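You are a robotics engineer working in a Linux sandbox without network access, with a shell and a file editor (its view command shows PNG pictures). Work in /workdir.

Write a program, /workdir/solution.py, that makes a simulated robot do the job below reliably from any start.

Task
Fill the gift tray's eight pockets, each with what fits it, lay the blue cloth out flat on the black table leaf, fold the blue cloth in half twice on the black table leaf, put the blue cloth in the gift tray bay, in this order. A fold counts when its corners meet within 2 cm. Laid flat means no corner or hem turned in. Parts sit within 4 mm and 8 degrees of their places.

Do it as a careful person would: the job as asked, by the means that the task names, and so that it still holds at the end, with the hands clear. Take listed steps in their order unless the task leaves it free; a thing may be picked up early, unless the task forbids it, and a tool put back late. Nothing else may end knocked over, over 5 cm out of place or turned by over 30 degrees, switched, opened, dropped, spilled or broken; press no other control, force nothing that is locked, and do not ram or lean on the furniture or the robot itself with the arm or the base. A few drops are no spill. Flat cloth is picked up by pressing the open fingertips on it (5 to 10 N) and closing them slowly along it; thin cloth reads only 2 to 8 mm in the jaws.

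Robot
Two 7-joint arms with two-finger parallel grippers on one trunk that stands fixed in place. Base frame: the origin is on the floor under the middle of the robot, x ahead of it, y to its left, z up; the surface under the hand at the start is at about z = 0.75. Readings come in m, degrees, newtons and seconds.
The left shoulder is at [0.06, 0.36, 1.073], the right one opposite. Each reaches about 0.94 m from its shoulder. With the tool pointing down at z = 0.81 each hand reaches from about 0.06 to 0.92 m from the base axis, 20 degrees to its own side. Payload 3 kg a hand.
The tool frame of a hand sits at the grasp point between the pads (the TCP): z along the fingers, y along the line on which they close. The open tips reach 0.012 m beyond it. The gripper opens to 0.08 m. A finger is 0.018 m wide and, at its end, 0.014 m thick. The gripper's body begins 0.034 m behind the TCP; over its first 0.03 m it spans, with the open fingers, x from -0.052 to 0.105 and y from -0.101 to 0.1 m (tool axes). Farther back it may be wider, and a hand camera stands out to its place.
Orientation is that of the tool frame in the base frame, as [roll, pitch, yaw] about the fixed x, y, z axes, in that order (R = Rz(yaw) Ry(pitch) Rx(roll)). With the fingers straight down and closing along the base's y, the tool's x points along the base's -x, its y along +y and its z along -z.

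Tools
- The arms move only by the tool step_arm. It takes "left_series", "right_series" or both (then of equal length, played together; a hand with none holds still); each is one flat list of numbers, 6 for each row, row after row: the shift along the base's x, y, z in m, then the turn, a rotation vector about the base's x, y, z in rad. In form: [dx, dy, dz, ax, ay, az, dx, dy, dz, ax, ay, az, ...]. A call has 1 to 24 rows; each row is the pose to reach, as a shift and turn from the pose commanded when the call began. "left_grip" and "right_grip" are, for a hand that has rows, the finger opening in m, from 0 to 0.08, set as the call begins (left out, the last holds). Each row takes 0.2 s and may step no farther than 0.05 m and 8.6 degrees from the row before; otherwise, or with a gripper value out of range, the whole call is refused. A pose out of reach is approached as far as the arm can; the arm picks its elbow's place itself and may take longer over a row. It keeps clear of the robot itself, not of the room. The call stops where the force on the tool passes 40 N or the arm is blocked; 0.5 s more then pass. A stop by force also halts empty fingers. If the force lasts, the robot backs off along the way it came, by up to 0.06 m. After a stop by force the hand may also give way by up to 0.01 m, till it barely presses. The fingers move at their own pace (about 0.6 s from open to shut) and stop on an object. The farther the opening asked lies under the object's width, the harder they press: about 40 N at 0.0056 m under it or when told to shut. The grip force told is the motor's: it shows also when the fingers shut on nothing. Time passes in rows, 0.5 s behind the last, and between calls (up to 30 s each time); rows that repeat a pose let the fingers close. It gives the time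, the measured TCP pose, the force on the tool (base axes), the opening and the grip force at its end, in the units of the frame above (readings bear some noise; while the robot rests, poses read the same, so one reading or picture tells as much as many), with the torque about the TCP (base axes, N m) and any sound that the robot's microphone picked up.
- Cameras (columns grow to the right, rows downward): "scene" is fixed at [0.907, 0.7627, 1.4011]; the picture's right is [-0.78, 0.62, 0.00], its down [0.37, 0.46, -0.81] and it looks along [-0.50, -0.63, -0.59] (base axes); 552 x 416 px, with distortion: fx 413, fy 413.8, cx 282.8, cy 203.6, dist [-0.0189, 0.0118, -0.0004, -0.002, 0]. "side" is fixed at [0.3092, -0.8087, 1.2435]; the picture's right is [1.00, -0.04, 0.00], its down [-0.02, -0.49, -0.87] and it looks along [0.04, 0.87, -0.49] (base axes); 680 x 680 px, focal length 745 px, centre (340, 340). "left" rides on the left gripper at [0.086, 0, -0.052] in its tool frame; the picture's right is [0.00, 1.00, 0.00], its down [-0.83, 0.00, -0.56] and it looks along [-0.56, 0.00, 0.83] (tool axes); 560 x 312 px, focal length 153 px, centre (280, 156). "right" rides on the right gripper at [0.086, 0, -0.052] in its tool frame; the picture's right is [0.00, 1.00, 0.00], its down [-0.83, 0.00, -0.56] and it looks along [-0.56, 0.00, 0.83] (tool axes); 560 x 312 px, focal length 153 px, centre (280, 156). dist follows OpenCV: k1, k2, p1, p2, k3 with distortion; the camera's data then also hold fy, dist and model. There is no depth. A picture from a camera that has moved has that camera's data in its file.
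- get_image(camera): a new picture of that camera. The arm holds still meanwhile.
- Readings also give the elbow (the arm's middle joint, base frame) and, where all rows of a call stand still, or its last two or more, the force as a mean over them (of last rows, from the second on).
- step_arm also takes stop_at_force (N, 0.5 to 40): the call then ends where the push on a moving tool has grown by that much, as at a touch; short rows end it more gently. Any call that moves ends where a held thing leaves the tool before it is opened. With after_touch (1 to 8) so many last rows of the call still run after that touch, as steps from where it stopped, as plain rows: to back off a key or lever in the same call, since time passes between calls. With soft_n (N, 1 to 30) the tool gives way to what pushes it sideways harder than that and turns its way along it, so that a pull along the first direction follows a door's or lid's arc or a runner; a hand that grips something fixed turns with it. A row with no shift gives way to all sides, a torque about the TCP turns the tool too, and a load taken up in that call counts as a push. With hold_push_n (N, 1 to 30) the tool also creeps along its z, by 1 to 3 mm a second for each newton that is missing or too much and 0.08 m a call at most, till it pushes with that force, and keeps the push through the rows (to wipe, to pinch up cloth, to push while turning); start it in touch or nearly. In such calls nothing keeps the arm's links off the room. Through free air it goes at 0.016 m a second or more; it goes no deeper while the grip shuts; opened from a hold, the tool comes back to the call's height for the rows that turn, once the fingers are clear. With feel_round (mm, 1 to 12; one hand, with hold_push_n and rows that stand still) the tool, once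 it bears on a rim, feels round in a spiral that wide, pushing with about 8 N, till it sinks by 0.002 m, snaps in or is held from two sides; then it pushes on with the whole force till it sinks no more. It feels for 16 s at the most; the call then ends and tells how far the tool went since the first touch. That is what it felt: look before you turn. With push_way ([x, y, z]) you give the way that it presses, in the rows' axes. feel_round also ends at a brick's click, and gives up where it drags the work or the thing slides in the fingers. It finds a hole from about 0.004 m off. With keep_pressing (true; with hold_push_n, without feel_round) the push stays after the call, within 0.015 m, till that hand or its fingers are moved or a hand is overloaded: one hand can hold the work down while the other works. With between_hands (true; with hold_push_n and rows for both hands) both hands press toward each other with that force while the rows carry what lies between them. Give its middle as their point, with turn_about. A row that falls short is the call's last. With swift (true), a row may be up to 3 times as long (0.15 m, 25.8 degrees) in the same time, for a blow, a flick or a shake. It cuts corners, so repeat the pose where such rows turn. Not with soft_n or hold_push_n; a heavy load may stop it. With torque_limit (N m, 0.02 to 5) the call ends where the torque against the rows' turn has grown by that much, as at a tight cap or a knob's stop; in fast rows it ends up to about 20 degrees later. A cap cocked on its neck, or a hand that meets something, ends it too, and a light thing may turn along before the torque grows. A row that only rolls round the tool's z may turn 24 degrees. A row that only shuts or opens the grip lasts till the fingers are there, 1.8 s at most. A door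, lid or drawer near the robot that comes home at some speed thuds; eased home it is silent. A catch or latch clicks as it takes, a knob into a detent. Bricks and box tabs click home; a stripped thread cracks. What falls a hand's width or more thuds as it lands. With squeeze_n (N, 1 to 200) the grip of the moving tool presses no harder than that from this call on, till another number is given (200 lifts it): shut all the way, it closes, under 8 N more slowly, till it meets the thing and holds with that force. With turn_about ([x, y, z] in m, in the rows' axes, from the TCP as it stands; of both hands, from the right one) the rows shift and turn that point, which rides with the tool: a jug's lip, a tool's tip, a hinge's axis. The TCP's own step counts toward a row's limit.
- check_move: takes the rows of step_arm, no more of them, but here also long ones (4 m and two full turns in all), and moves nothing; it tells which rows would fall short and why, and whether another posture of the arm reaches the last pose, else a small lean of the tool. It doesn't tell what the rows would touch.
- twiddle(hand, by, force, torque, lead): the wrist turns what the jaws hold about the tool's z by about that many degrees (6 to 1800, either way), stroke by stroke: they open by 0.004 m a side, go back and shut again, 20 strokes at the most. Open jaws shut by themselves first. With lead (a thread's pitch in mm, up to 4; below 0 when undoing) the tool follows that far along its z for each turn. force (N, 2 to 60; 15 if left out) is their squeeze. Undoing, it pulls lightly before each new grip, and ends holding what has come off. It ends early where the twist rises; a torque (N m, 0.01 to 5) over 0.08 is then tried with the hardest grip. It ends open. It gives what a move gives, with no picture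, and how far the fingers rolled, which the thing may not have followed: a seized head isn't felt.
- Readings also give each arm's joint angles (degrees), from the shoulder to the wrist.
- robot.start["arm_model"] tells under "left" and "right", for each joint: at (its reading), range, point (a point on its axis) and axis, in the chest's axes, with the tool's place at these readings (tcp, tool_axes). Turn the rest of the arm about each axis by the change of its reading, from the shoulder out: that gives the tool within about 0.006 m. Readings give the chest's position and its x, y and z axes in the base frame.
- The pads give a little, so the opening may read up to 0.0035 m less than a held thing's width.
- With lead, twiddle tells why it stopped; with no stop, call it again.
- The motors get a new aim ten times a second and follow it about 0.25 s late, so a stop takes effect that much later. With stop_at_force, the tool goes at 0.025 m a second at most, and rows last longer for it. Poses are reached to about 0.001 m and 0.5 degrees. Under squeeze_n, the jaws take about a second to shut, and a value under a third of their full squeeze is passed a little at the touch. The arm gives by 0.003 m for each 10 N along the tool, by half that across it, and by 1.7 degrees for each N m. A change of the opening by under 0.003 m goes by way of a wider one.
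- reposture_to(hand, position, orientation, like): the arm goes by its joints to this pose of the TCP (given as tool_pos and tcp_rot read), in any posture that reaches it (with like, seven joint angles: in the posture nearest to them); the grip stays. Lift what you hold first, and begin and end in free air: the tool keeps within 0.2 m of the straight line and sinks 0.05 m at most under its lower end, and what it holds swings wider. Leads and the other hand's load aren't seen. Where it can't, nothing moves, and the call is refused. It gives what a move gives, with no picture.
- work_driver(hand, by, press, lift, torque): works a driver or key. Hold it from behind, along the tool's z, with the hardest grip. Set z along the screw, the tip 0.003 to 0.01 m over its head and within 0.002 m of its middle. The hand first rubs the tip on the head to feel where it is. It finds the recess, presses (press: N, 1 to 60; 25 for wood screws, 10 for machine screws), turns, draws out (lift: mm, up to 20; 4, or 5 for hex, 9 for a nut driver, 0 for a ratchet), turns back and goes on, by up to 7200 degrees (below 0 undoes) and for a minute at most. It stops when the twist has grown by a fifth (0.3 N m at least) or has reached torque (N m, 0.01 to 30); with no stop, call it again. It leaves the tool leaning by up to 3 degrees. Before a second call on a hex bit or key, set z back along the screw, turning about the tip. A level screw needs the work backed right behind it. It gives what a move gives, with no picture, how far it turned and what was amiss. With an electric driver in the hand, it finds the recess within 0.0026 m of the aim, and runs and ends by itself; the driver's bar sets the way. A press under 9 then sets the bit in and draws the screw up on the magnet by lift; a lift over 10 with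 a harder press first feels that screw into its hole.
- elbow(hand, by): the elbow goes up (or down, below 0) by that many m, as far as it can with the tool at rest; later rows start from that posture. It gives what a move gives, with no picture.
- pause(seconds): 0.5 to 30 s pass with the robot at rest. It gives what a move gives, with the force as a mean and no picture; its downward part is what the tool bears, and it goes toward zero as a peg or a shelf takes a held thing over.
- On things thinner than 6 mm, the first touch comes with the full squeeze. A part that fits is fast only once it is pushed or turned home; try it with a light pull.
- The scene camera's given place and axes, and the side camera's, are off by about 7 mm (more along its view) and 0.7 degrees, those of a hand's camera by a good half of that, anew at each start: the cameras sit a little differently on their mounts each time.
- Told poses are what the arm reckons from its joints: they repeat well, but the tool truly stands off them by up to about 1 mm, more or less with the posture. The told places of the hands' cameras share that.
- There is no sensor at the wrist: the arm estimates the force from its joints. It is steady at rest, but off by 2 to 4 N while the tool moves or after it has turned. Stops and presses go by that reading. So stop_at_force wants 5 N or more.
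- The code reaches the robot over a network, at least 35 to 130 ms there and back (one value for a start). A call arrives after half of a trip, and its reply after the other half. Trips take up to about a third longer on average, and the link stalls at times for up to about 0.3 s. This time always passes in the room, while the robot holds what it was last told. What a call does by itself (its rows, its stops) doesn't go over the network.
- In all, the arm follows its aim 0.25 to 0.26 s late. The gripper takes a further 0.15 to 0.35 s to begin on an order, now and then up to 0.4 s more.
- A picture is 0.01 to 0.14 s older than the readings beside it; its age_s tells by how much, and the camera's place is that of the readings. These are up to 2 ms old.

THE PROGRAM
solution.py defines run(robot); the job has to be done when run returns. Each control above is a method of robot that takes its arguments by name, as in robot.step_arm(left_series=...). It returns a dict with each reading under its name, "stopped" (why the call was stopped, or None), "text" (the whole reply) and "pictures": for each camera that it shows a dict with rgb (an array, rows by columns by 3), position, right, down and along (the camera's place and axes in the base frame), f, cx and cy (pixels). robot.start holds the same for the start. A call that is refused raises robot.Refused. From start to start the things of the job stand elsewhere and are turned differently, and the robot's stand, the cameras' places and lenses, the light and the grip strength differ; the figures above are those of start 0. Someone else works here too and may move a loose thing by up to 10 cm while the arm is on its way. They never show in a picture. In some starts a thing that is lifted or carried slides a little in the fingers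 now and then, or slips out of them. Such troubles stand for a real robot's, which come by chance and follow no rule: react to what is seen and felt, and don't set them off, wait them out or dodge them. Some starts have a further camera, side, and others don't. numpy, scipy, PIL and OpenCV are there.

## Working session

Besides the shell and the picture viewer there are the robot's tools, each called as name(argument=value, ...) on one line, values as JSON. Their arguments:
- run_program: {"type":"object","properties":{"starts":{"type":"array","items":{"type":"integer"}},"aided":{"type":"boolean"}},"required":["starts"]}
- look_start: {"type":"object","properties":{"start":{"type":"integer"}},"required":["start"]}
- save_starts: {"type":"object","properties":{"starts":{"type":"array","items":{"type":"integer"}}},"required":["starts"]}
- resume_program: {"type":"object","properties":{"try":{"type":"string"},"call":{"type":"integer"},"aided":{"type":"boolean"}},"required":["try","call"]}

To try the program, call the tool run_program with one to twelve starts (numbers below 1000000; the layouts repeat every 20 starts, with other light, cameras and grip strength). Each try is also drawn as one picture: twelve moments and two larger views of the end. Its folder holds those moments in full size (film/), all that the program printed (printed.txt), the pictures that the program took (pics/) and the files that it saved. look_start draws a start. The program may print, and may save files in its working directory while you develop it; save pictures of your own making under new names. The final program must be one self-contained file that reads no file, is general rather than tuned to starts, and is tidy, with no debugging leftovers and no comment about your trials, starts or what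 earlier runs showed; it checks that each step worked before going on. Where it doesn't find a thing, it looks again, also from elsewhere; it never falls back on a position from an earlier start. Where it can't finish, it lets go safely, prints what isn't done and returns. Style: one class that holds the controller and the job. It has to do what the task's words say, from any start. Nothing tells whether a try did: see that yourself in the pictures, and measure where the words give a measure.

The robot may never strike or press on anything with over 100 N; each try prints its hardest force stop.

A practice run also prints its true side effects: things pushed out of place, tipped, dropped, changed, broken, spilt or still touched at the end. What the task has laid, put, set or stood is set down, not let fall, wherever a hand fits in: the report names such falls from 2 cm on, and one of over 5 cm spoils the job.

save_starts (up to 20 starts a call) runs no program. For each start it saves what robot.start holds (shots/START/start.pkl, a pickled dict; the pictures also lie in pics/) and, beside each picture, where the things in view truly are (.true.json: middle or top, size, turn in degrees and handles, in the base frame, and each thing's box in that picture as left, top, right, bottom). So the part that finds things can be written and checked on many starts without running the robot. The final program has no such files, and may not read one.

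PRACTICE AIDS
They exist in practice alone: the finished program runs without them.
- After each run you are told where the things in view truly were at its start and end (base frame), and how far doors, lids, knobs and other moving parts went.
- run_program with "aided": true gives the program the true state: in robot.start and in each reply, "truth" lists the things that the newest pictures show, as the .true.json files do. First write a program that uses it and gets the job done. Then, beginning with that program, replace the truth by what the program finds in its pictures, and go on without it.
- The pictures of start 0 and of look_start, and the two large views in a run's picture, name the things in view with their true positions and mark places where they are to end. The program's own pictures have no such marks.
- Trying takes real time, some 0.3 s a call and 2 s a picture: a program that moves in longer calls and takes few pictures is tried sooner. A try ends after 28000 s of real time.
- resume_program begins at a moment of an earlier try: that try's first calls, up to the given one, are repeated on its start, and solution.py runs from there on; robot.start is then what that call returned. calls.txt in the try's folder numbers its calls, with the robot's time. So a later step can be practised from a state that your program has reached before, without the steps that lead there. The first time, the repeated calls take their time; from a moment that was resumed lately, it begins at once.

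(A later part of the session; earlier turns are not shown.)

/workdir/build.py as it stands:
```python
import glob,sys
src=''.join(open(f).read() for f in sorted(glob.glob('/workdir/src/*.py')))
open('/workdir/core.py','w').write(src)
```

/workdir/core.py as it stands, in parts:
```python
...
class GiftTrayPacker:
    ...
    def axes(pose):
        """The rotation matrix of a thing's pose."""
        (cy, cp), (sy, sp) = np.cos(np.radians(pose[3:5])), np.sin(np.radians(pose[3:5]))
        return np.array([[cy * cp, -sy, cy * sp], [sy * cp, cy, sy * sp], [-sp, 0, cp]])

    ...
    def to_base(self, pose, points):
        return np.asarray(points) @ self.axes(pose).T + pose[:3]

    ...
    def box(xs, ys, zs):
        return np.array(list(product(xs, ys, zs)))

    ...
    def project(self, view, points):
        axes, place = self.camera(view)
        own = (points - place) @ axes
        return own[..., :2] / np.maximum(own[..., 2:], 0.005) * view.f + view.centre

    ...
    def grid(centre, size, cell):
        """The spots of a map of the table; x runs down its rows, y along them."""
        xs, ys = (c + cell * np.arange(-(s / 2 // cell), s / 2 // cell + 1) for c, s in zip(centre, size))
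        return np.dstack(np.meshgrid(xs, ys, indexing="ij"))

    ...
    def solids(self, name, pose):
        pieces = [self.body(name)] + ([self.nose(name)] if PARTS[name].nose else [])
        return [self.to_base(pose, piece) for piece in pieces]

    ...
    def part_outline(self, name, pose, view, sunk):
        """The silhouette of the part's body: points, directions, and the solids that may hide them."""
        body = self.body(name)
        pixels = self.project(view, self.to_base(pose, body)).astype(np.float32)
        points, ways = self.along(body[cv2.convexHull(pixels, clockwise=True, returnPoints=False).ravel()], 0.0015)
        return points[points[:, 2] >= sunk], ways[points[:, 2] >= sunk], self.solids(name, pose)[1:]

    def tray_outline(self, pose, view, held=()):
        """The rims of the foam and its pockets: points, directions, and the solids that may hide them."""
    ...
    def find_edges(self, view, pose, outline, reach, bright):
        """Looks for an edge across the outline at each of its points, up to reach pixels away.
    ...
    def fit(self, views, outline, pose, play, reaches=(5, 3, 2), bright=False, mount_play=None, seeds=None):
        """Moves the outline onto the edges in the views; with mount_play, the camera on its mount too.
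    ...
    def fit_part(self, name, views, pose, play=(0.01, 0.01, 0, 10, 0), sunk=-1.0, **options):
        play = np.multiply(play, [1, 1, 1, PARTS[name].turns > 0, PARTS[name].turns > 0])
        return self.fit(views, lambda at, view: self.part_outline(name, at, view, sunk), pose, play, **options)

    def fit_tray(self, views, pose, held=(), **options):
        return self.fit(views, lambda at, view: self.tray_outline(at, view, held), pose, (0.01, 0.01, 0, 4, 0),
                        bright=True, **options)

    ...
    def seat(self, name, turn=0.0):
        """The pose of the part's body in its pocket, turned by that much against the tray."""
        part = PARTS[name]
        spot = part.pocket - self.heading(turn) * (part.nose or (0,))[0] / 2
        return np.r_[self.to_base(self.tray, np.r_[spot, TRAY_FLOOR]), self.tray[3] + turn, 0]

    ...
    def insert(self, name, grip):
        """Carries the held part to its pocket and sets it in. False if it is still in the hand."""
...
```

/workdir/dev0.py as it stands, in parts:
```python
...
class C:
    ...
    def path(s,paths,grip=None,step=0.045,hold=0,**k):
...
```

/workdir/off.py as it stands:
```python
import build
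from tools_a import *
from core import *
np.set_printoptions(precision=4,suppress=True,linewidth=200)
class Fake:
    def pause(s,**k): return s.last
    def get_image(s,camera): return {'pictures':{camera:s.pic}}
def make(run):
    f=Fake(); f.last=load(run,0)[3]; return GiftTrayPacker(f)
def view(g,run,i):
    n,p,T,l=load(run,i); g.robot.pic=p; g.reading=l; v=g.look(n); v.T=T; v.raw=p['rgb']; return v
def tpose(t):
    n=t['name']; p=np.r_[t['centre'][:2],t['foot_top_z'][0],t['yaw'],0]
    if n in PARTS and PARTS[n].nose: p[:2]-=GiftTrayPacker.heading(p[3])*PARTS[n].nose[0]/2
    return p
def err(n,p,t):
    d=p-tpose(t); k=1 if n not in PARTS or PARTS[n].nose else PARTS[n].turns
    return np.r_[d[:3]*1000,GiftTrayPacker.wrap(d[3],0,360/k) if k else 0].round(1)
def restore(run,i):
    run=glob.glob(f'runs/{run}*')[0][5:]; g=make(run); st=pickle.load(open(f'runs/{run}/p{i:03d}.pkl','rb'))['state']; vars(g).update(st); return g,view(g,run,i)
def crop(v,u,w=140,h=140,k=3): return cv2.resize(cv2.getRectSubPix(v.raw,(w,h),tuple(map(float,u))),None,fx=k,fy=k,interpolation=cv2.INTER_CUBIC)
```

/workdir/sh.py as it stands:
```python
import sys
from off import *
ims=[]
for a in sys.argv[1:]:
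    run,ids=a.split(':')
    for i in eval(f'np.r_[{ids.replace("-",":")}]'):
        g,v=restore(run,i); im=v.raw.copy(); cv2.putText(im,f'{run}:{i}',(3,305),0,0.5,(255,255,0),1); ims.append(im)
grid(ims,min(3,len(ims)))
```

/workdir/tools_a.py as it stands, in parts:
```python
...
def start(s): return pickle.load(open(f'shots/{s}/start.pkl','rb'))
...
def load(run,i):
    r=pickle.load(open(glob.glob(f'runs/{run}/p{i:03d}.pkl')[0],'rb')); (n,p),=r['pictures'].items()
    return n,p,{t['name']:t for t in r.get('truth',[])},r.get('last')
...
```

```bash
cd /workdir && for s in 20 30 37; do grep -B4 -A30 Traceback runs/024_start$s/log.txt | grep -E '^      \.|core.py' | cut -c1-150; done; grep -h STOP runs/024*/log.txt | grep -v stop_at_force | cut -c1-260;  grep -h -E '^      \. (35|36|37|38|39) ' runs/024_start37/log.txt | cut -c1-200
```

```text
      . 195 299.0 r [0.5125, 0.2418, 0.8506] F[1.5, -1.9, -1.4] g0.0539 {'right_grip': 0.054}  
  File "/workdir/core.py", line 807, in run
  File "/workdir/core.py", line 800, in fill_pockets
  File "/workdir/core.py", line 783, in pack
  File "/workdir/core.py", line 650, in pick
  File "/workdir/core.py", line 184, in travel
  File "/workdir/core.py", line 146, in move
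  File "/workdir/core.py", line 160, in send
      . 244 342.2 r [0.4947, 0.253, 0.8509] F[0.5, -1.5, 0.0] g0.0538 {'right_grip': 0.054}  
  File "/workdir/core.py", line 807, in run
  File "/workdir/core.py", line 800, in fill_pockets
  File "/workdir/core.py", line 783, in pack
  File "/workdir/core.py", line 650, in pick
  File "/workdir/core.py", line 184, in travel
  File "/workdir/core.py", line 146, in move
  File "/workdir/core.py", line 160, in send
      . 164 275.8 r [0.4948, 0.2589, 0.8516] F[-2.2, -1.5, 0.5] g0.036 {'right_grip': 0.036}  {'stops so far': '1, the hardest at 40 N'}
  File "/workdir/core.py", line 807, in run
  File "/workdir/core.py", line 800, in fill_pockets
  File "/workdir/core.py", line 783, in pack
  File "/workdir/core.py", line 650, in pick
  File "/workdir/core.py", line 184, in travel
  File "/workdir/core.py", line 146, in move
  File "/workdir/core.py", line 160, in send
      . 38 61.0 r [0.2899, -0.3813, 0.7767] F[0.2, 0.2, 1.2] g0.0151 {'hold_push_n': 8, 'feel_round': 4, 'push_way': [0, 0, -1]} STOP stopped in row 3 (right hand): the force on the tool passed its limit at 40 N (the readings are from after the stop); the comm
      . 54 90.9 r [0.6516, -0.2018, 0.8503] F[-3.2, -0.8, -1.4] g0.0  STOP stopped in row 2 (right hand): the held thing left the tool; the commanded pose is now the measured one {'stopped in row 2 (right hand)': 'the held thing left the tool; the commanded po
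      . 35 55.0 r [0.2878, -0.3822, 0.7848] F[0.0, -2.2, -2.7] g0.0151   
      . 36 56.3 r [0.2876, -0.3822, 0.7803] F[-0.2, -0.1, 0.3] g0.0151 {'stop_at_force': 6} STOP stopped in row 3 (right hand): the force on the tool changed by as much as was asked; the commanded pos
      . 37 57.5 r [0.2876, -0.3823, 0.78] F[0.5, -0.3, -0.6] g0.0151 {'stop_at_force': 6} STOP stopped in row 2 (right hand): the force on the tool changed by as much as was asked; the commanded pose 
      . 38 61.0 r [0.2899, -0.3813, 0.7767] F[0.2, 0.2, 1.2] g0.0151 {'hold_push_n': 8, 'feel_round': 4, 'push_way': [0, 0, -1]} STOP stopped in row 3 (right hand): the force on the tool passed its li
      . 39 62.4 r [0.2899, -0.3813, 0.7767] F[0.0, 0.2, 0.6] g0.0221 {'right_grip': 0.022}  {'stops so far': '1, the hardest at 40 N'}
```

```bash
cd /workdir && for s in 20 30 37; do grep -B3 Traceback runs/024_start$s/log.txt | cut -c1-250 | head -2; done; tail -2 runs/024_start20/calls.txt | cut -c1-300;  grep -h -E 'sight \(' runs/024_start20/log.txt | sed -E 's/\{.*\}//' | head -6;  grep -h -E 'sight \(' runs/024_start41/log.txt | sed -E 's/\{.*\}//' | head -7; grep -h -B1 -E 'sight \(' runs/024_start30/log.txt | sed -E 's/\{.*\}//' | head -6
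```

```text
   inspect (hook box, right, -45) -> ([0.5188, 0.3372, 0.75, -8.2036, 0.0], v60) @194
   plan_grip (hook box, [0.5188, 0.3372, 0.75, -8.2036, 0.0], arr(39, 2)) -> {hand=right, turn=270, lean=24, width=0.04, cost=9.114, seat=180} @194
   inspect (gel pot, right, -45) -> ([0.4943, 0.3302, 0.75, 0.0, 0.0], v72) @243
   plan_grip (gel pot, [0.4943, 0.3302, 0.75, 0.0, 0.0], arr(152, 2)) -> {hand=right, turn=240, lean=24, width=0.04, cost=3.534, seat=210} @243
   inspect (screw vial, right, -45) -> ([0.5048, 0.3583, 0.75, 0.0, 0.0], v48) @163
   plan_grip (screw vial, [0.5048, 0.3583, 0.75, 0.0, 0.0], []) -> {hand=right, turn=240, lean=24, width=0.022, cost=9.343, seat=120} @163
194 296.1 s get_image
195 299.0 s step_arm
    sight (mini driver, , v13) -> [0.0006, 0.1769] @29
    sight (mini driver, , v14) -> [0.0013, -1.3517] @32
    sight (lens brush, , v19) -> [-0.0027, -2.9771] @51
    sight (lens brush, , v20) -> [0.0022, -6.0225] @54
    sight (lens brush, , v24) -> [0.0002, 3.6436] @68
    sight (lens brush, , v25) -> [-0.0012, -2.2793] @72
    sight (mini driver, , v15) -> [0.0018, -1.0531] @34
    sight (mini driver, , v19) -> [0.0021, 0.9154] @51
    sight (mini driver, , v26) -> [0.0014, -0.0945] @69
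    sight (mini driver, , v27) -> [0.0058, 15.7058] @72
    sight (mini driver, , v31) -> [0.0015, 3.0728] @86
    sight (mini driver, , v32) -> [0.0046, 11.6329] @89
    sight (mini driver, , v36) -> [-0.0002, -2.1409] @103
      . 34 54.8 l [0.3401, 0.4263, 0.8099] F[-0.5, -0.1, -0.1] g0.0   
    sight (mini driver, , v15) -> None @35
--
      . 44 66.4 l [0.3412, 0.4266, 0.8101] F[0.3, 0.0, -0.1] g0.0   
    sight (mini driver, , v18) -> None @45
--
```

```bash
cd /workdir && grep -h -E '^      \. (30|32|33|34|41|42|43) |plan_grip \(mini' runs/024_start30/log.txt | cut -c1-200 | head -12; cat > tmp/o3.py <<'EOF'
import sys,re; sys.path.insert(0,'.')
from off import *
ims=[]
for run,n,ii in [('024_start41','mini driver',(26,27,31,32,36,37)),('024_start20','lens brush',(19,20,24,25)),('024_start30','mini driver',(28,29))]:
  for i in ii:
    g,v=restore(run,i); t=v.T[n]; u=g.project(v,v.tool[0]); ims.append(crop(v,u-[0,10],70,90,3)); print(run,i,((np.array(t['centre'])-v.tool[0])*1000)@g.axes(g.pose[v.hand]),t['tilt'],g.pose[v.hand][3:])
grid(ims,6)
EOF
python3 tmp/o3.py
```

```text
   plan_grip (mini driver, [0.34, 0.4259, 0.75, 112.5, 0.0], []) -> {hand=left, turn=180, lean=0, width=0.016, cost=1.542, seat=None} @20
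   plan_grip (mini driver, [0.3408, 0.4265, 0.75, 295.9595, 0.0], arr(35, 2)) -> {hand=left, turn=0, lean=0, width=0.016, cost=1.468, seat=None} @28
      . 30 51.9 l [0.3401, 0.4263, 0.8099] F[-1.7, 1.3, 0.4] g0.0295 {'left_grip': 0.03}  
      . 32 52.9 l [0.3401, 0.4263, 0.8099] F[-1.6, 1.3, -0.1] g0.0295   
      . 33 53.6 l [0.3401, 0.4263, 0.8099] F[-0.1, -0.2, -0.3] g0.0295 {'stop_at_force': 9}  
      . 34 54.8 l [0.3401, 0.4263, 0.8099] F[-0.5, -0.1, -0.1] g0.0 {'squeeze_n': 200, 'left_grip': 0.0}  
   plan_grip (mini driver, [0.338, 0.4279, 0.75, 112.5, 0.0], []) -> {hand=left, turn=180, lean=0, width=0.016, cost=1.649, seat=None} @37
   plan_grip (mini driver, [0.341, 0.4265, 0.75, 295.5868, 0.0], arr(35, 2)) -> {hand=left, turn=0, lean=0, width=0.016, cost=1.456, seat=None} @39
      . 42 64.4 l [0.3412, 0.4267, 0.8101] F[-0.2, 0.1, 2.2] g0.0297   
      . 43 65.2 l [0.3412, 0.4266, 0.8101] F[0.3, 0.1, 0.0] g0.0297 {'stop_at_force': 9}  
   plan_grip (mini driver, [0.342, 0.4259, 0.75, 112.5, 0.0], []) -> {hand=left, turn=180, lean=0, width=0.016, cost=1.401, seat=None} @47
   plan_grip (mini driver, [0.341, 0.4259, 0.75, 295.7307, 0.0], arr(31, 2)) -> {hand=left, turn=0, lean=0, width=0.016, cost=1.463, seat=None} @49
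024_start41 26 [-16.1601   0.626  -12.7   ] 1 [42.7043  0.    ]
024_start41 27 [-16.7166   0.2911 -13.    ] 1 [3.7402 0.    ]
024_start41 31 [-16.1616  -0.5137 -11.4   ] 0 [3.5021 0.    ]
024_start41 32 [-16.2242   0.1587 -11.8   ] 0 [3.7402 0.    ]
024_start41 36 [-15.5535  -0.1701 -11.8   ] 0 [4.1675 0.    ]
024_start41 37 [-16.2307   0.0589 -11.7   ] 0 [3.7402 0.    ]
024_start20 19 [-15.0054  -0.4563 -11.4228] 0 [ 9.7635 -8.    ]
024_start20 20 [-15.0972  -0.3909 -11.5109] 0 [-6.8329 -8.    ]
024_start20 24 [-12.7038  -0.7379 -13.6   ] 0 [-6.9288  0.    ]
024_start20 25 [-12.673    0.6972 -13.4   ] 0 [173.1671   0.    ]
024_start30 28 [ -12.0133    0.1877 -104.1924] 0 [ 8.8083 20.    ]
024_start30 29 [ 17.0306   0.6397 -51.6   ] 0 [9.3567 0.    ]
```

View /workdir/tmp/a.png

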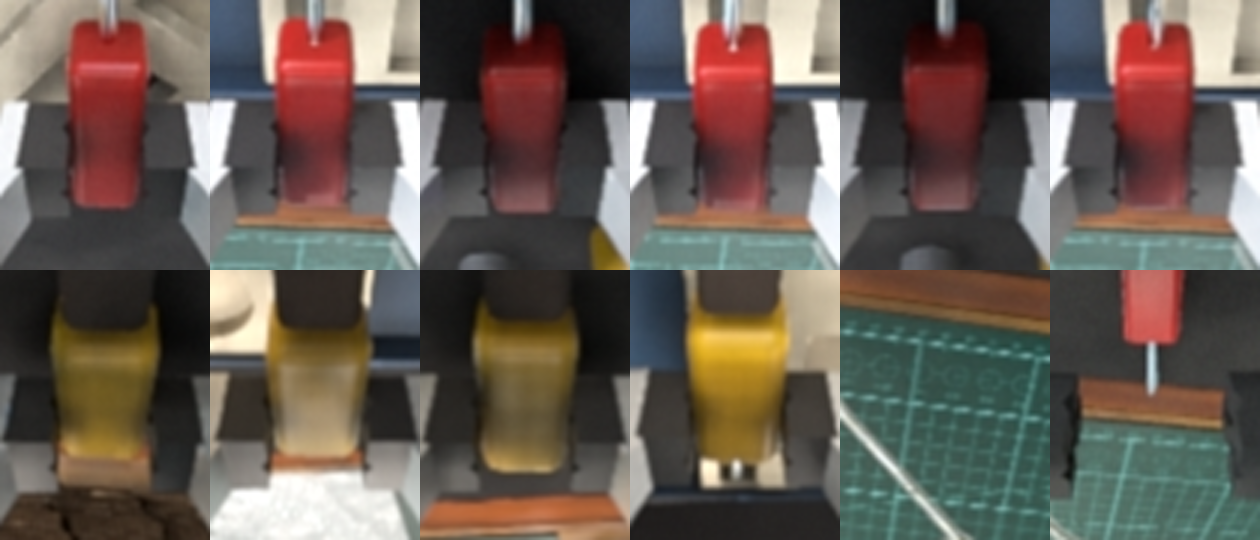

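```bash
cd /workdir && cat > tmp/o4.py <<'EOF'
import sys,re; sys.path.insert(0,'.')
from off import *
for d in sorted(glob.glob(f'runs/{sys.argv[1]}*')):
    L=open(d+'/log.txt').read(); run=d[5:]; o=[]
    for n,i in re.findall(r'holds \(([a-z ]+), \{.*\}, v(\d+)\)',L):
        i=int(i); r=[]
        j=max(int(x) for x in re.findall(r'sight \('+n+r', \{.*\}, v(\d+)\)',L) if int(x)<i)
        for k in (j,i):
            g,v=restore(run,k); t=v.T.get(n)
            if t: r.append(np.r_[((np.array(t['centre'])-v.tool[0])*1000)@g.axes(g.pose[v.hand]),t['tilt']])
        if len(r)==2 and np.abs(r[1]-r[0]).max()>1.5: o.append(f'{n[:4]}{i} {(r[1]-r[0]).round(1)}')
        else: o.append('.')
    print(run,*o)
EOF
python3 tmp/o4.py 024; grep -h -B2 -E 'seated.*False' runs/024*/log.txt | grep -v '^--' | cut -c1-200; grep -h -E '^      \. (50|51|52|53|54) ' runs/024_start41/log.txt | cut -c1-120; grep -h -E '^      \. (96|97|98|99|100) ' runs/024_start37/log.txt | cut -c1-420
```

```text
024_start20 . . . . . . . . .
024_start30 mini26 [ 0.8 -0.7 -2.1  0. ] . . . . . .
024_start37 . . . . . .
024_start41 . . . . . . . . .
024_start46 . . . . . . . . . .
024_start59 . . . . . .
    fit_part (lens brush, (v64, v63), [0.5357, -0.2634, 0.753, 3.781, 0.0], (0.005, 0.005, 0.01, 5, 0), 0.01) -> ([0.5343, -0.2629, 0.7557, 0.1477, 0.0], 0.7826) @208
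    point_nose (lens brush, [0.5357, -0.2634, 0.753, 3.781, 0.0], v64) -> [0.5357, -0.2634, 0.753, 183.781, 0.0] @208
   seated (lens brush, (v64, v63)) -> False @208
    fit_part (lens brush, (v38, v37), [0.4296, -0.3711, 0.753, 2.4275, 0.0], (0.005, 0.005, 0.01, 5, 0), 0.01) -> ([0.4285, -0.3689, 0.7582, 2.0758, 0.0], 0.8788) @125
    fit_part (lens brush, (v38, v37), [0.4516, -0.3701, 0.753, 182.4275, 0.0], (0.005, 0.005, 0.01, 5, 0), 0.01) -> ([0.4549, -0.37, 0.7505, 184.0877, 0.0], 0.8182) @125
   seated (lens brush, (v38, v37)) -> False @125
    fit_part (lens brush, (v53, v52), [0.4295, -0.3713, 0.753, 2.4533, 0.0], (0.005, 0.005, 0.01, 5, 0), 0.01) -> ([0.4282, -0.3691, 0.7583, 1.9947, 0.0], 0.875) @171
    fit_part (lens brush, (v53, v52), [0.4515, -0.3704, 0.753, 182.4533, 0.0], (0.005, 0.005, 0.01, 5, 0), 0.01) -> ([0.4548, -0.37, 0.7509, 181.8069, 0.0], 0.8222) @171
   seated (lens brush, (v53, v52)) -> False @171
    fit_part (lens brush, (v68, v67), [0.4293, -0.3708, 0.753, 2.456, 0.0], (0.005, 0.005, 0.01, 5, 0), 0.01) -> ([0.4282, -0.3687, 0.7583, 2.2936, 0.0], 0.8788) @216
    fit_part (lens brush, (v68, v67), [0.4513, -0.3699, 0.753, 182.456, 0.0], (0.005, 0.005, 0.01, 5, 0), 0.01) -> ([0.4544, -0.3697, 0.7505, 182.4234, 0.0], 0.8409) @216
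   seated (lens brush, (v68, v67)) -> False @216
   fit_tray ((v78, v77), [0.3878, -0.3356, 0.75, 2.5087, 0.0]) -> ([0.388, -0.3356, 0.75, 2.446, 0.0], 0.9088) @245
    fit_part (hook box, (v78, v77), [0.329, -0.4542, 0.753, 2.446, 0.0], (0.005, 0.005, 0.01, 5, 0), 0.01) -> ([0.3276, -0.4548, 0.7547, 2.4741, 0.0], 0.9107) @245
   seated (hook box, (v78, v77)) -> False @245
    fit_part (mini driver, (v16, v15), [0.6143, -0.391, 0.753, 87.0954, 0.0], (0.005, 0.005, 0.01, 5, 0), 0.01) -> ([0.6155, -0.3882, 0.757, 87.3541, 0.0], 0.9796) @40
    fit_part (mini driver, (v16, v15), [0.616, -0.3571, 0.753, 267.0954, 0.0], (0.005, 0.005, 0.01, 5, 0), 0.01) -> ([0.6177, -0.3565, 0.7588, 266.5876, 0.0], 0.8837) @40
   seated (mini driver, (v16, v15)) -> False @40
      . 50 83.5 r [0.6232, 0.1035, 0.7699] F[-0.8, -0.8, -1.3] g0.0151 {'squeeze_n': 200, 'right_grip': 0.0}  
      . 52 84.8 r [0.6234, 0.1033, 0.7898] F[0.2, 0.1, -2.8] g0.0151   
      . 53 90.2 r [0.6512, -0.2007, 0.8503] F[-3.6, 0.5, -0.7] g0.0   
      . 54 90.9 r [0.6516, -0.2018, 0.8503] F[-3.2, -0.8, -1.4] g0.0  STOP stopped in row 2 (right hand): the held thing
      . 96 148.5 r [0.246, -0.4578, 0.7872] F[0.2, 1.5, -0.9] g0.0266   {'stops so far': '1, the hardest at 40 N'}
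      . 97 149.9 r [0.2458, -0.4575, 0.7821] F[-0.5, -1.0, 0.9] g0.0266 {'stop_at_force': 6} STOP stopped in row 3 (right hand): the force on the tool changed by as much as was asked; the commanded pose now lies on the row's line, as far along as the tool got {'stops so far': '1, the hardest at 40 N', 'stopped in row 3 (right hand)': "the force on the tool changed by as much as was asked; the commanded pose now lies 
      . 98 151.1 r [0.2467, -0.4577, 0.7806] F[-0.8, -0.1, 1.6] g0.0266 {'stop_at_force': 6} STOP stopped in row 1 (right hand): the force on the tool changed by as much as was asked; the commanded pose now lies on the row's line, as far along as the tool got {'stops so far': '1, the hardest at 40 N', 'stopped in row 1 (right hand)': "the force on the tool changed by as much as was asked; the commanded pose now lies 
      . 99 168.4 r [0.251, -0.4563, 0.78] F[0.0, -1.7, 8.5] g0.0266 {'hold_push_n': 8, 'feel_round': 4, 'push_way': [0, 0, -1]}  {'the right tool went since the first touch': [0.0044, 0.0012, 0.0001], 'stops so far': '1, the hardest at 40 N'}
      . 100 172.6 r [0.3712, 0.1205, 0.9689] F[1.6, 0.5, 0.6] g0.0266   {'stops so far': '1, the hardest at 40 N'}
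```

```bash
cd /workdir && cat > tmp/o5.py <<'EOF'
import sys,re; sys.path.insert(0,'.')
from off import *
# error of part against pocket, in the hand's axes: in-hand, tray, sum
for d in sorted(glob.glob(f'runs/{sys.argv[1]}*')):
    L=open(d+'/log.txt').read(); run=d[5:]
    for n,tu,se,i,p in re.findall(r'holds \(([a-z ]+), \{.*turn=(\d+).*seat=(\d+).*\}, v(\d+)\) -> True.*\n.*fit_tray.*-> \((\[.*\])',L):
        i=int(i); g,v=restore(run,i); t=v.T[n]; A=g.axes(g.pose['right']*[1,1,1,1,0]); g.tray=np.array(eval(p)); s=g.seat(n,int(se)); g.tray=tpose(v.T['gift tray']); g.tray[3]=eval(p)[3]; st=g.seat(n,int(se))
        a=((tpose(t)[:3]-v.tool[0])@A*1000)[:2]; b=((s-st)[:3]@A*1000)[:2]
        print(run[-2:],n[:5],i,g.pose['right'][3:].round(),a.round(1),b.round(1),(a+b).round(1))
    print(g.mount['right'])
EOF
python3 tmp/o5.py 024; python3 sh.py 024_start41:64 024_start46:38,78 024_start37:14,6,5
```

```text
20 mini  14 [-7.  0.] [-0.9 -0.1] [1.7 0.3] [0.8 0.2]
[-0.2179 -0.1341 -0.1245  0.0005 -0.0009 -0.0033]
30 mini  31 [9. 0.] [-0.9  0.5] [ 1.9 -0.7] [ 1.  -0.2]
30 lens  41 [9. 0.] [ 0.4 -0.1] [ 1.1 -1. ] [ 1.4 -1. ]
30 hook  47 [9. 0.] [-1.6 -0.6] [ 1.2 -0.4] [-0.5 -0.9]
30 wax c 57 [9. 0.] [-1.1  0.1] [ 1.4 -0.3] [ 0.3 -0.2]
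30 screw 63 [9. 0.] [-0.3  0. ] [ 1.3 -0.3] [ 1.  -0.3]
30 pad p 69 [9. 0.] [-1.  -0.2] [ 1.  -0.6] [-0.  -0.8]
[-0.09    0.2446 -0.0264 -0.0006  0.0009  0.0057]
37 mini  14 [-2. 24.] [-1.   0.6] [-0.4  0.8] [-1.5  1.3]
37 lens  25 [-2.  8.] [0.6 0.2] [-1.1  0.5] [-0.5  0.7]
37 hook  31 [-2. 24.] [0.1 0. ] [-0.7  0.7] [-0.6  0.7]
37 hook  36 [-2. 24.] [-0.4 -0.5] [-0.7  0.8] [-1.1  0.3]
37 wax c 42 [-1. 16.] [0.5 0. ] [-0.4  0.8] [0.1 0.8]
[0.0662 0.1558 0.1095 0.0042 0.0007 0.0001]
41 mini  52 [4. 0.] [ 0.4 -0.4] [-1.3 -0. ] [-0.9 -0.5]
41 lens  62 [4. 0.] [-1.8  0.1] [-1.8  0.1] [-3.6  0.2]
41 hook  84 [94. -8.] [0.6 0.5] [-0.1  0.3] [0.6 0.8]
41 wax c 94 [4. 0.] [0.3 0.4] [-0.5  0.1] [-0.2  0.5]
[-0.0516  0.05   -0.2554  0.0008  0.0011 -0.0034]
46 mini  20 [3. 8.] [-1.2 -0.5] [0.3 1.2] [-0.9  0.7]
46 lens  36 [3. 0.] [-1.  -0.7] [-0.8  1.1] [-1.8  0.4]
46 lens  51 [2. 0.] [0.2 0.1] [-0.1  0.9] [0.1 1. ]
46 lens  66 [2. 0.] [-0.4  0.1] [-0.5  1. ] [-0.8  1.2]
46 hook  76 [2. 8.] [0.7 0.3] [-0.3  1.2] [0.4 1.5]
46 wax c 115 [2. 0.] [-0.7 -0.8] [-0.6  1.1] [-1.3  0.4]
[ 0.2023 -0.348  -0.0854 -0.0062 -0.0015 -0.0048]
59 mini  14 [-93.   0.] [-1.6  0.1] [-0.7 -0. ] [-2.3  0.1]
59 lens  48 [87.  0.] [-2.1 -0.6] [ 0.9 -0.7] [-1.1 -1.3]
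59 hook  54 [87.  0.] [-0.4 -0.1] [1.1 0.4] [0.7 0.2]
59 wax c 66 [87.  0.] [-0.7 -0. ] [1.  0.4] [0.3 0.3]
[ 0.1212 -0.2407  0.1961 -0.0018  0.0003 -0.0065]
```

View /workdir/tmp/a.png

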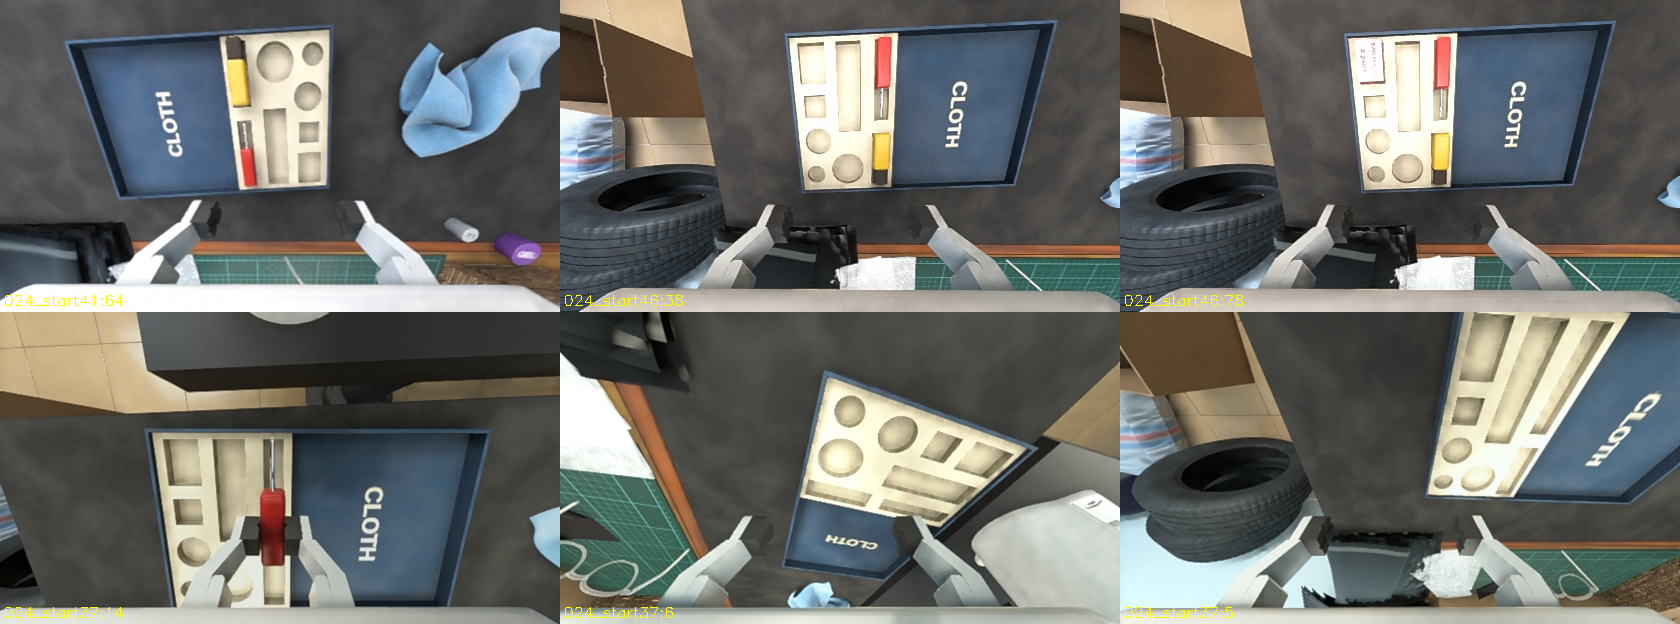

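```bash
cd /workdir && cat > tmp/o6.py <<'EOF'
import sys,re; sys.path.insert(0,'.')
from off import *
E=[]
for d in sorted(glob.glob(f'runs/024*')):
    L=open(d+'/log.txt').read(); run=d[5:]
    for n,tu,se,pp,i,p in re.findall(r'holds \(([a-z ]+), \{.*turn=(\d+).*seat=(\d+), pose=(\[.*?\]).*\}, v(\d+)\) -> True.*\n.*fit_tray.*-> \((\[.*\])',L):
        i=int(i); g,v=restore(run,i); t=v.T[n]; A=g.axes(g.pose['right']*[1,1,1,1,0]); pp=np.array(eval(pp)); p=np.array(eval(p))
        B=g.axes(pp+[0,0,0,int(tu),0]); vs=[view(g,run,i-3),view(g,run,i-2)]
        g.tray=tpose(v.T['gift tray']); g.tray[3]=p[3]; st=g.seat(n,int(se)); a=((tpose(t)[:3]-v.tool[0])@A*1000)[:2]; row=[]
        for zp in (0,.002):
          q,_=g.fit_part(n,vs,pp,(.01,.01,zp,10,0)); da=((q-pp)[:3]@B*1000)[:2]
          for zt in (0,.002):
            g.tray,_=g.fit([v],lambda at,w:g.tray_outline(at,w,g.solids(n,tpose(t))),p,(.01,.01,zt,4,0),bright=True,reaches=(3,2)); b=((g.seat(n,int(se))-st)[:3]@A*1000)[:2]
            row+=list(a-da+b)
        E.append(row); print(run[-2:],n[:5],np.round(row[::2],1),round(row[-1],1),'z',round((q[2]-.75)*1e3,1),round((g.tray[2]-.75)*1e3,1))
print(np.mean(E,0).round(2),np.std(E,0).round(2))
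EOF
python3 tmp/o6.py
```

```text
20 mini  [0.9 0.9 1.4 1.5] 0.1 z 0.8 -0.2
30 mini  [1.  1.  1.3 1.3] -0.3 z 1.0 -0.0
30 lens  [1.5 1.5 1.7 1.7] -1.1 z 0.9 -0.0
30 hook  [-0.4 -0.2  0.   0.3] -0.9 z 1.2 -0.3
30 wax c [0.3 0.3 0.4 0.4] -0.2 z 0.3 -0.0
30 screw [1.  1.  1.4 1.5] -0.2 z 0.9 -0.1
30 pad p [-0.   0.1  0.6  0.8] -0.8 z 1.4 -0.3
37 mini  [-1.5 -1.5 -1.  -1. ] 1.2 z 1.1 -0.4
37 lens  [-0.5 -0.5 -0.3 -0.4] 0.7 z 0.8 0.1
37 hook  [-0.6 -0.6 -0.3 -0.3] 0.7 z 1.1 -0.2
37 hook  [-1.1 -1.1 -0.8 -0.8] 0.3 z 1.1 -0.0
37 wax c [0.  0.1 0.3 0.3] 0.8 z 0.8 -0.3
41 mini  [-0.9 -1.   0.1  0.1] -0.4 z 2.0 0.3
41 lens  [-3.6 -3.5 -3.5 -3.4] 0.1 z 1.4 -0.1
41 hook  [0.6 0.7 1.6 1.7] 0.9 z 1.3 -0.4
41 wax c [-0.1 -0.1 -0.  -0. ] 0.4 z 0.2 -0.2
46 mini  [-0.9 -1.  -0.7 -0.8] 0.8 z 0.6 0.2
46 lens  [-1.8 -1.8 -1.5 -1.5] 0.4 z 1.1 0.0
46 lens  [0.2 0.2 0.4 0.4] 1.0 z 0.8 -0.0
46 lens  [-0.9 -0.8 -0.5 -0.5] 1.2 z 1.1 -0.1
46 hook  [0.4 0.4 0.5 0.6] 1.5 z 0.5 -0.1
46 wax c [-1.3 -1.2 -1.2 -1.1] 0.4 z 0.4 -0.2
59 mini  [-2.2 -2.2 -1.8 -1.8] 0.1 z 1.2 0.1
59 lens  [-1.1 -1.4 -0.4 -0.6] -0.9 z 2.2 0.4
59 hook  [0.7 0.6 1.4 1.3] 0.2 z 2.0 0.1
59 wax c [0.3 0.3 0.9 0.8] 0.3 z 1.2 0.1
[-0.39  0.22 -0.38  0.22 -0.    0.23  0.01  0.24] [1.12 0.71 1.14 0.7  1.19 0.7  1.2  0.68]
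```

```bash
cd /workdir && cat > tmp/o3.py <<'EOF'
import sys,re; sys.path.insert(0,'.')
from off import *
ims=[]
for run,n,ii in [('024_start41','lens brush',(59,60)),('024_start59','mini driver',(11,12)),('024_start46','lens brush',(33,34))]:
  g,v=restore(run,ii[1]); vs=[view(g,run,i) for i in ii]; t=tpose(v.T[n]); p,sh=g.fit_part(n,vs,t); print(p,t,sh,[g.fit_part(n,[w],t)[0] for w in vs])
  for v in vs:
    u=g.project(v,t[:3]+[0,0,.01]); im=crop(v,u,56,90,5)
    m=g.find_edges(v,p,lambda at,w:g.part_outline(n,at,w,-1),3,False)
    for q in (g.project(v,g.to_base(p,m.points))-u)*5+[139.5,224.5]: cv2.circle(im,tuple(q.round().astype(int).tolist()),1,(0,255,0),-1)
    for q in (m.pixels-u)*5+[139.5,224.5]: cv2.circle(im,tuple(q.round().astype(int).tolist()),1,(0,100,255),-1)
    ims.append(im)
grid(ims,6)
EOF
python3 tmp/o3.py; grep -A12 'fit_part (lens brush, (v59, v60)' runs/024_start41/log.txt | cut -c1-170 | head -8
```

```text
[0.6243 0.103  0.75   3.1642 0.    ] [0.625  0.1034 0.75   3.     0.    ] 0.8860759493670886 [array([0.6245, 0.1031, 0.75  , 3.5223, 0.    ]), array([0.6227, 0.1028, 0.75  , 3.1145, 0.    ])]
[   0.48      0.1708    0.75   -164.8215    0.    ] [   0.4794    0.1694    0.75   -165.        0.    ] 0.9875 [array([   0.4798,    0.1706,    0.75  , -164.7292,    0.    ]), array([   0.4804,    0.171 ,    0.75  , -164.7987,    0.    ])]
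[ 0.368  -0.0753  0.75    2.5257  0.    ] [ 0.368  -0.0764  0.75    2.      0.    ] 1.0 [array([ 0.3675, -0.0752,  0.75  ,  2.1151,  0.    ]), array([ 0.3684, -0.0754,  0.75  ,  2.579 ,  0.    ])]
   fit_part (lens brush, (v59, v60), [0.6246, 0.1031, 0.75, 3.4593, 0.0]) -> ([0.6243, 0.103, 0.75, 3.1906, 0.0], 0.8861) @190
      . 191 284.2 r [0.6239, 0.1021, 0.7853] F[1.5, 1.9, 1.1] g0.034   
      . 192 285.4 r [0.6233, 0.1027, 0.7715] F[0.6, -1.5, 0.6] g0.034 {'stop_at_force': 9}  
      . 193 286.6 r [0.6234, 0.1025, 0.7714] F[0.5, -2.0, 0.0] g0.0189 {'squeeze_n': 200, 'right_grip': 0.0}  
     fit_part (lens brush, (v61), [0.6243, 0.1026, 0.75, 3.1906, 0.0], (0.005, 0.005, 0, 0, 8)) -> ([0.6231, 0.1018, 0.75, 3.1906, 2.2446], 1) @194
    sight (lens brush, {hand=right, turn=180, lean=0, width=0.02, cost=0.4494, seat=0, pose=[0.6243, 0.103, 0.75, 3.1906, 0.0], tool=[0.6234, 0.1025, 0.7714, 183.1906, 0.
      . 195 287.9 r [0.6241, 0.102, 0.7919] F[2.0, -0.3, -0.5] g0.0189   
   close_on (lens brush, [0.6243, 0.103, 0.75, 3.1906, 0.0], {hand=right, turn=180, lean=0, width=0.02, cost=0.4494, seat=0, pose=[0.6243, 0.103, 0.75, 3.1906, 0.0], tool
```

View /workdir/tmp/a.png

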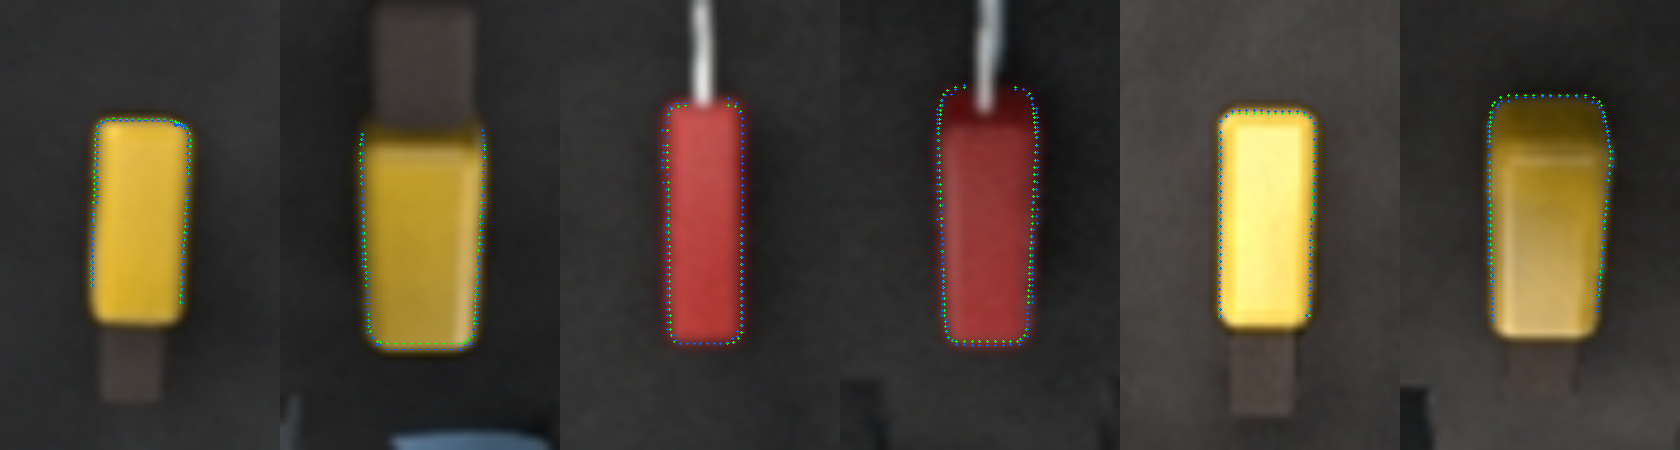

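```bash
cd /workdir && cat > tmp/o3.py <<'EOF'
import sys,re; sys.path.insert(0,'.')
from off import *
for i in (11,12,13,14,15,16,17,19,20,21):
    n,p,T,l=load('024_start30',i); print(i,n,l['left_tool_pos'],l['left_tcp_rot'],l['left_joint angles'])
print([j['range'] for j in start(0)['arm_model']['left']['joints']] if 'joints' in start(0)['arm_model']['left'] else start(0)['arm_model']['left'])
for s in (20,30,37,41,46,59):
    L=open(f'runs/024_start{s}/log.txt').read()
    m=re.search(r'spot_part \(hook box, v(\d+).*\(0.3, 0.3\)\) -> .*, ([\d.]+)\)',L)
    g,v=restore(f'024_start{s}',int(m[1])); t=tpose(v.T['hook box']); u=g.project(v,g.to_base(t,g.box((-.017,.017),(-.011,.011),(.018,)))).round().astype(int)
    print(s,m[2],v.raw[u[:,1],u[:,0]].mean(0),v.hsv[u[:,1],u[:,0]].mean(0))
EOF
python3 tmp/o3.py
```

```text
11 left [0.3843, 0.3814, 0.8521] [179.9, -20.1, 135.0] [1.2, -3.0, -0.6, 159.4, -22.0, 40.3, -25.5]
12 left [0.3792, 0.3652, 0.8525] [179.9, -20.1, 89.8] [1.6, -7.4, 0.4, 166.6, -44.9, 29.0, -46.9]
13 left [0.3495, 0.4966, 0.8519] [-180.0, -20.0, -89.8] [-14.6, -5.2, -15.9, 162.7, 27.7, 35.8, 35.4]
14 left [0.3401, 0.4263, 0.8099] [179.9, 0.0, 115.9] [65.2, -3.3, -87.3, 173.8, -27.6, 7.1, -58.8]
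15 left [0.3401, 0.4263, 0.8099] [-180.0, 0.0, 115.8] [65.2, -3.3, -87.2, 173.8, -27.6, 7.1, -58.8]
16 left [0.3833, 0.3833, 0.8523] [179.7, -20.0, 135.3] [52.3, -5.1, -53.3, 159.3, -28.3, 41.7, -21.0]
17 left [0.3411, 0.4266, 0.81] [-180.0, 0.1, 116.0] [67.3, -3.7, -89.9, 173.5, -29.1, 7.4, -57.7]
19 left [0.3868, 0.3808, 0.8518] [180.0, -20.1, 135.2] [52.1, -3.9, -52.4, 158.6, -26.3, 41.6, -22.2]
20 left [0.3412, 0.4262, 0.8101] [179.9, 0.0, 116.0] [-92.0, -3.1, 87.0, 173.8, 26.2, 7.0, -95.0]
21 left [0.3406, 0.4266, 0.7699] [179.9, 0.0, 116.0] [-108.4, -33.1, 119.6, 162.7, 91.3, 28.4, -139.7]
{'at': [4.01, -16.82, 5.13, 148.6, 1.99, 48.1, 7.53], 'range': [[-164.0, 164.0], [-99.0, 99.0], [-164.0, 164.0], [6.0, 174.0], [-164.0, 164.0], [-33.0, 179.0], [-209.0, 119.0]], 'point': [[0.06, 0.36, 0.0], [0.06, 0.36, 0.0], [-0.0312, 0.3664, 0.3025], [0.0468, 0.3535, 0.3263], [0.3845, 0.3056, 0.1316], [0.3845, 0.3056, 0.1316], [0.4719, 0.2939, 0.0247]], 'axis': [[0.0, 0.0, -1.0], [0.07, 0.9975, 0.0], [0.2886, -0.0202, -0.9572], [0.1551, 0.9876, 0.0259], [-0.7386, 0.0985, 0.6669], [0.1322, 0.9912, 0.0], [-0.0013, 0.0002, 1.0]], 'slides': [False, False, False, False, False, False, False], 'tcp': [0.472, 0.2939, -0.0753], 'tool_axes': [[-1.0, 0.0011, -0.0013], [0.0011, 1.0, -0.0002], [0.0013, -0.0002, -1.0]]}
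20 0.9691 [90.25 63.75 70.  ] [341.1456   0.2931   2.3283]
30 0.9993 [234.75 175.75 185.5 ] [341.1643   0.2469   4.8654]
37 0.978 [213.75 163.75 168.  ] [338.1273   0.2289   4.0323]
41 0.8785 [214.25 153.   173.25] [341.9809   0.2776   3.4861]
46 0.9044 [244.5  197.   208.75] [327.933    0.1654   4.1751]
59 0.9899 [220.75 161.25 178.25] [342.8598   0.2743   4.4044]
```

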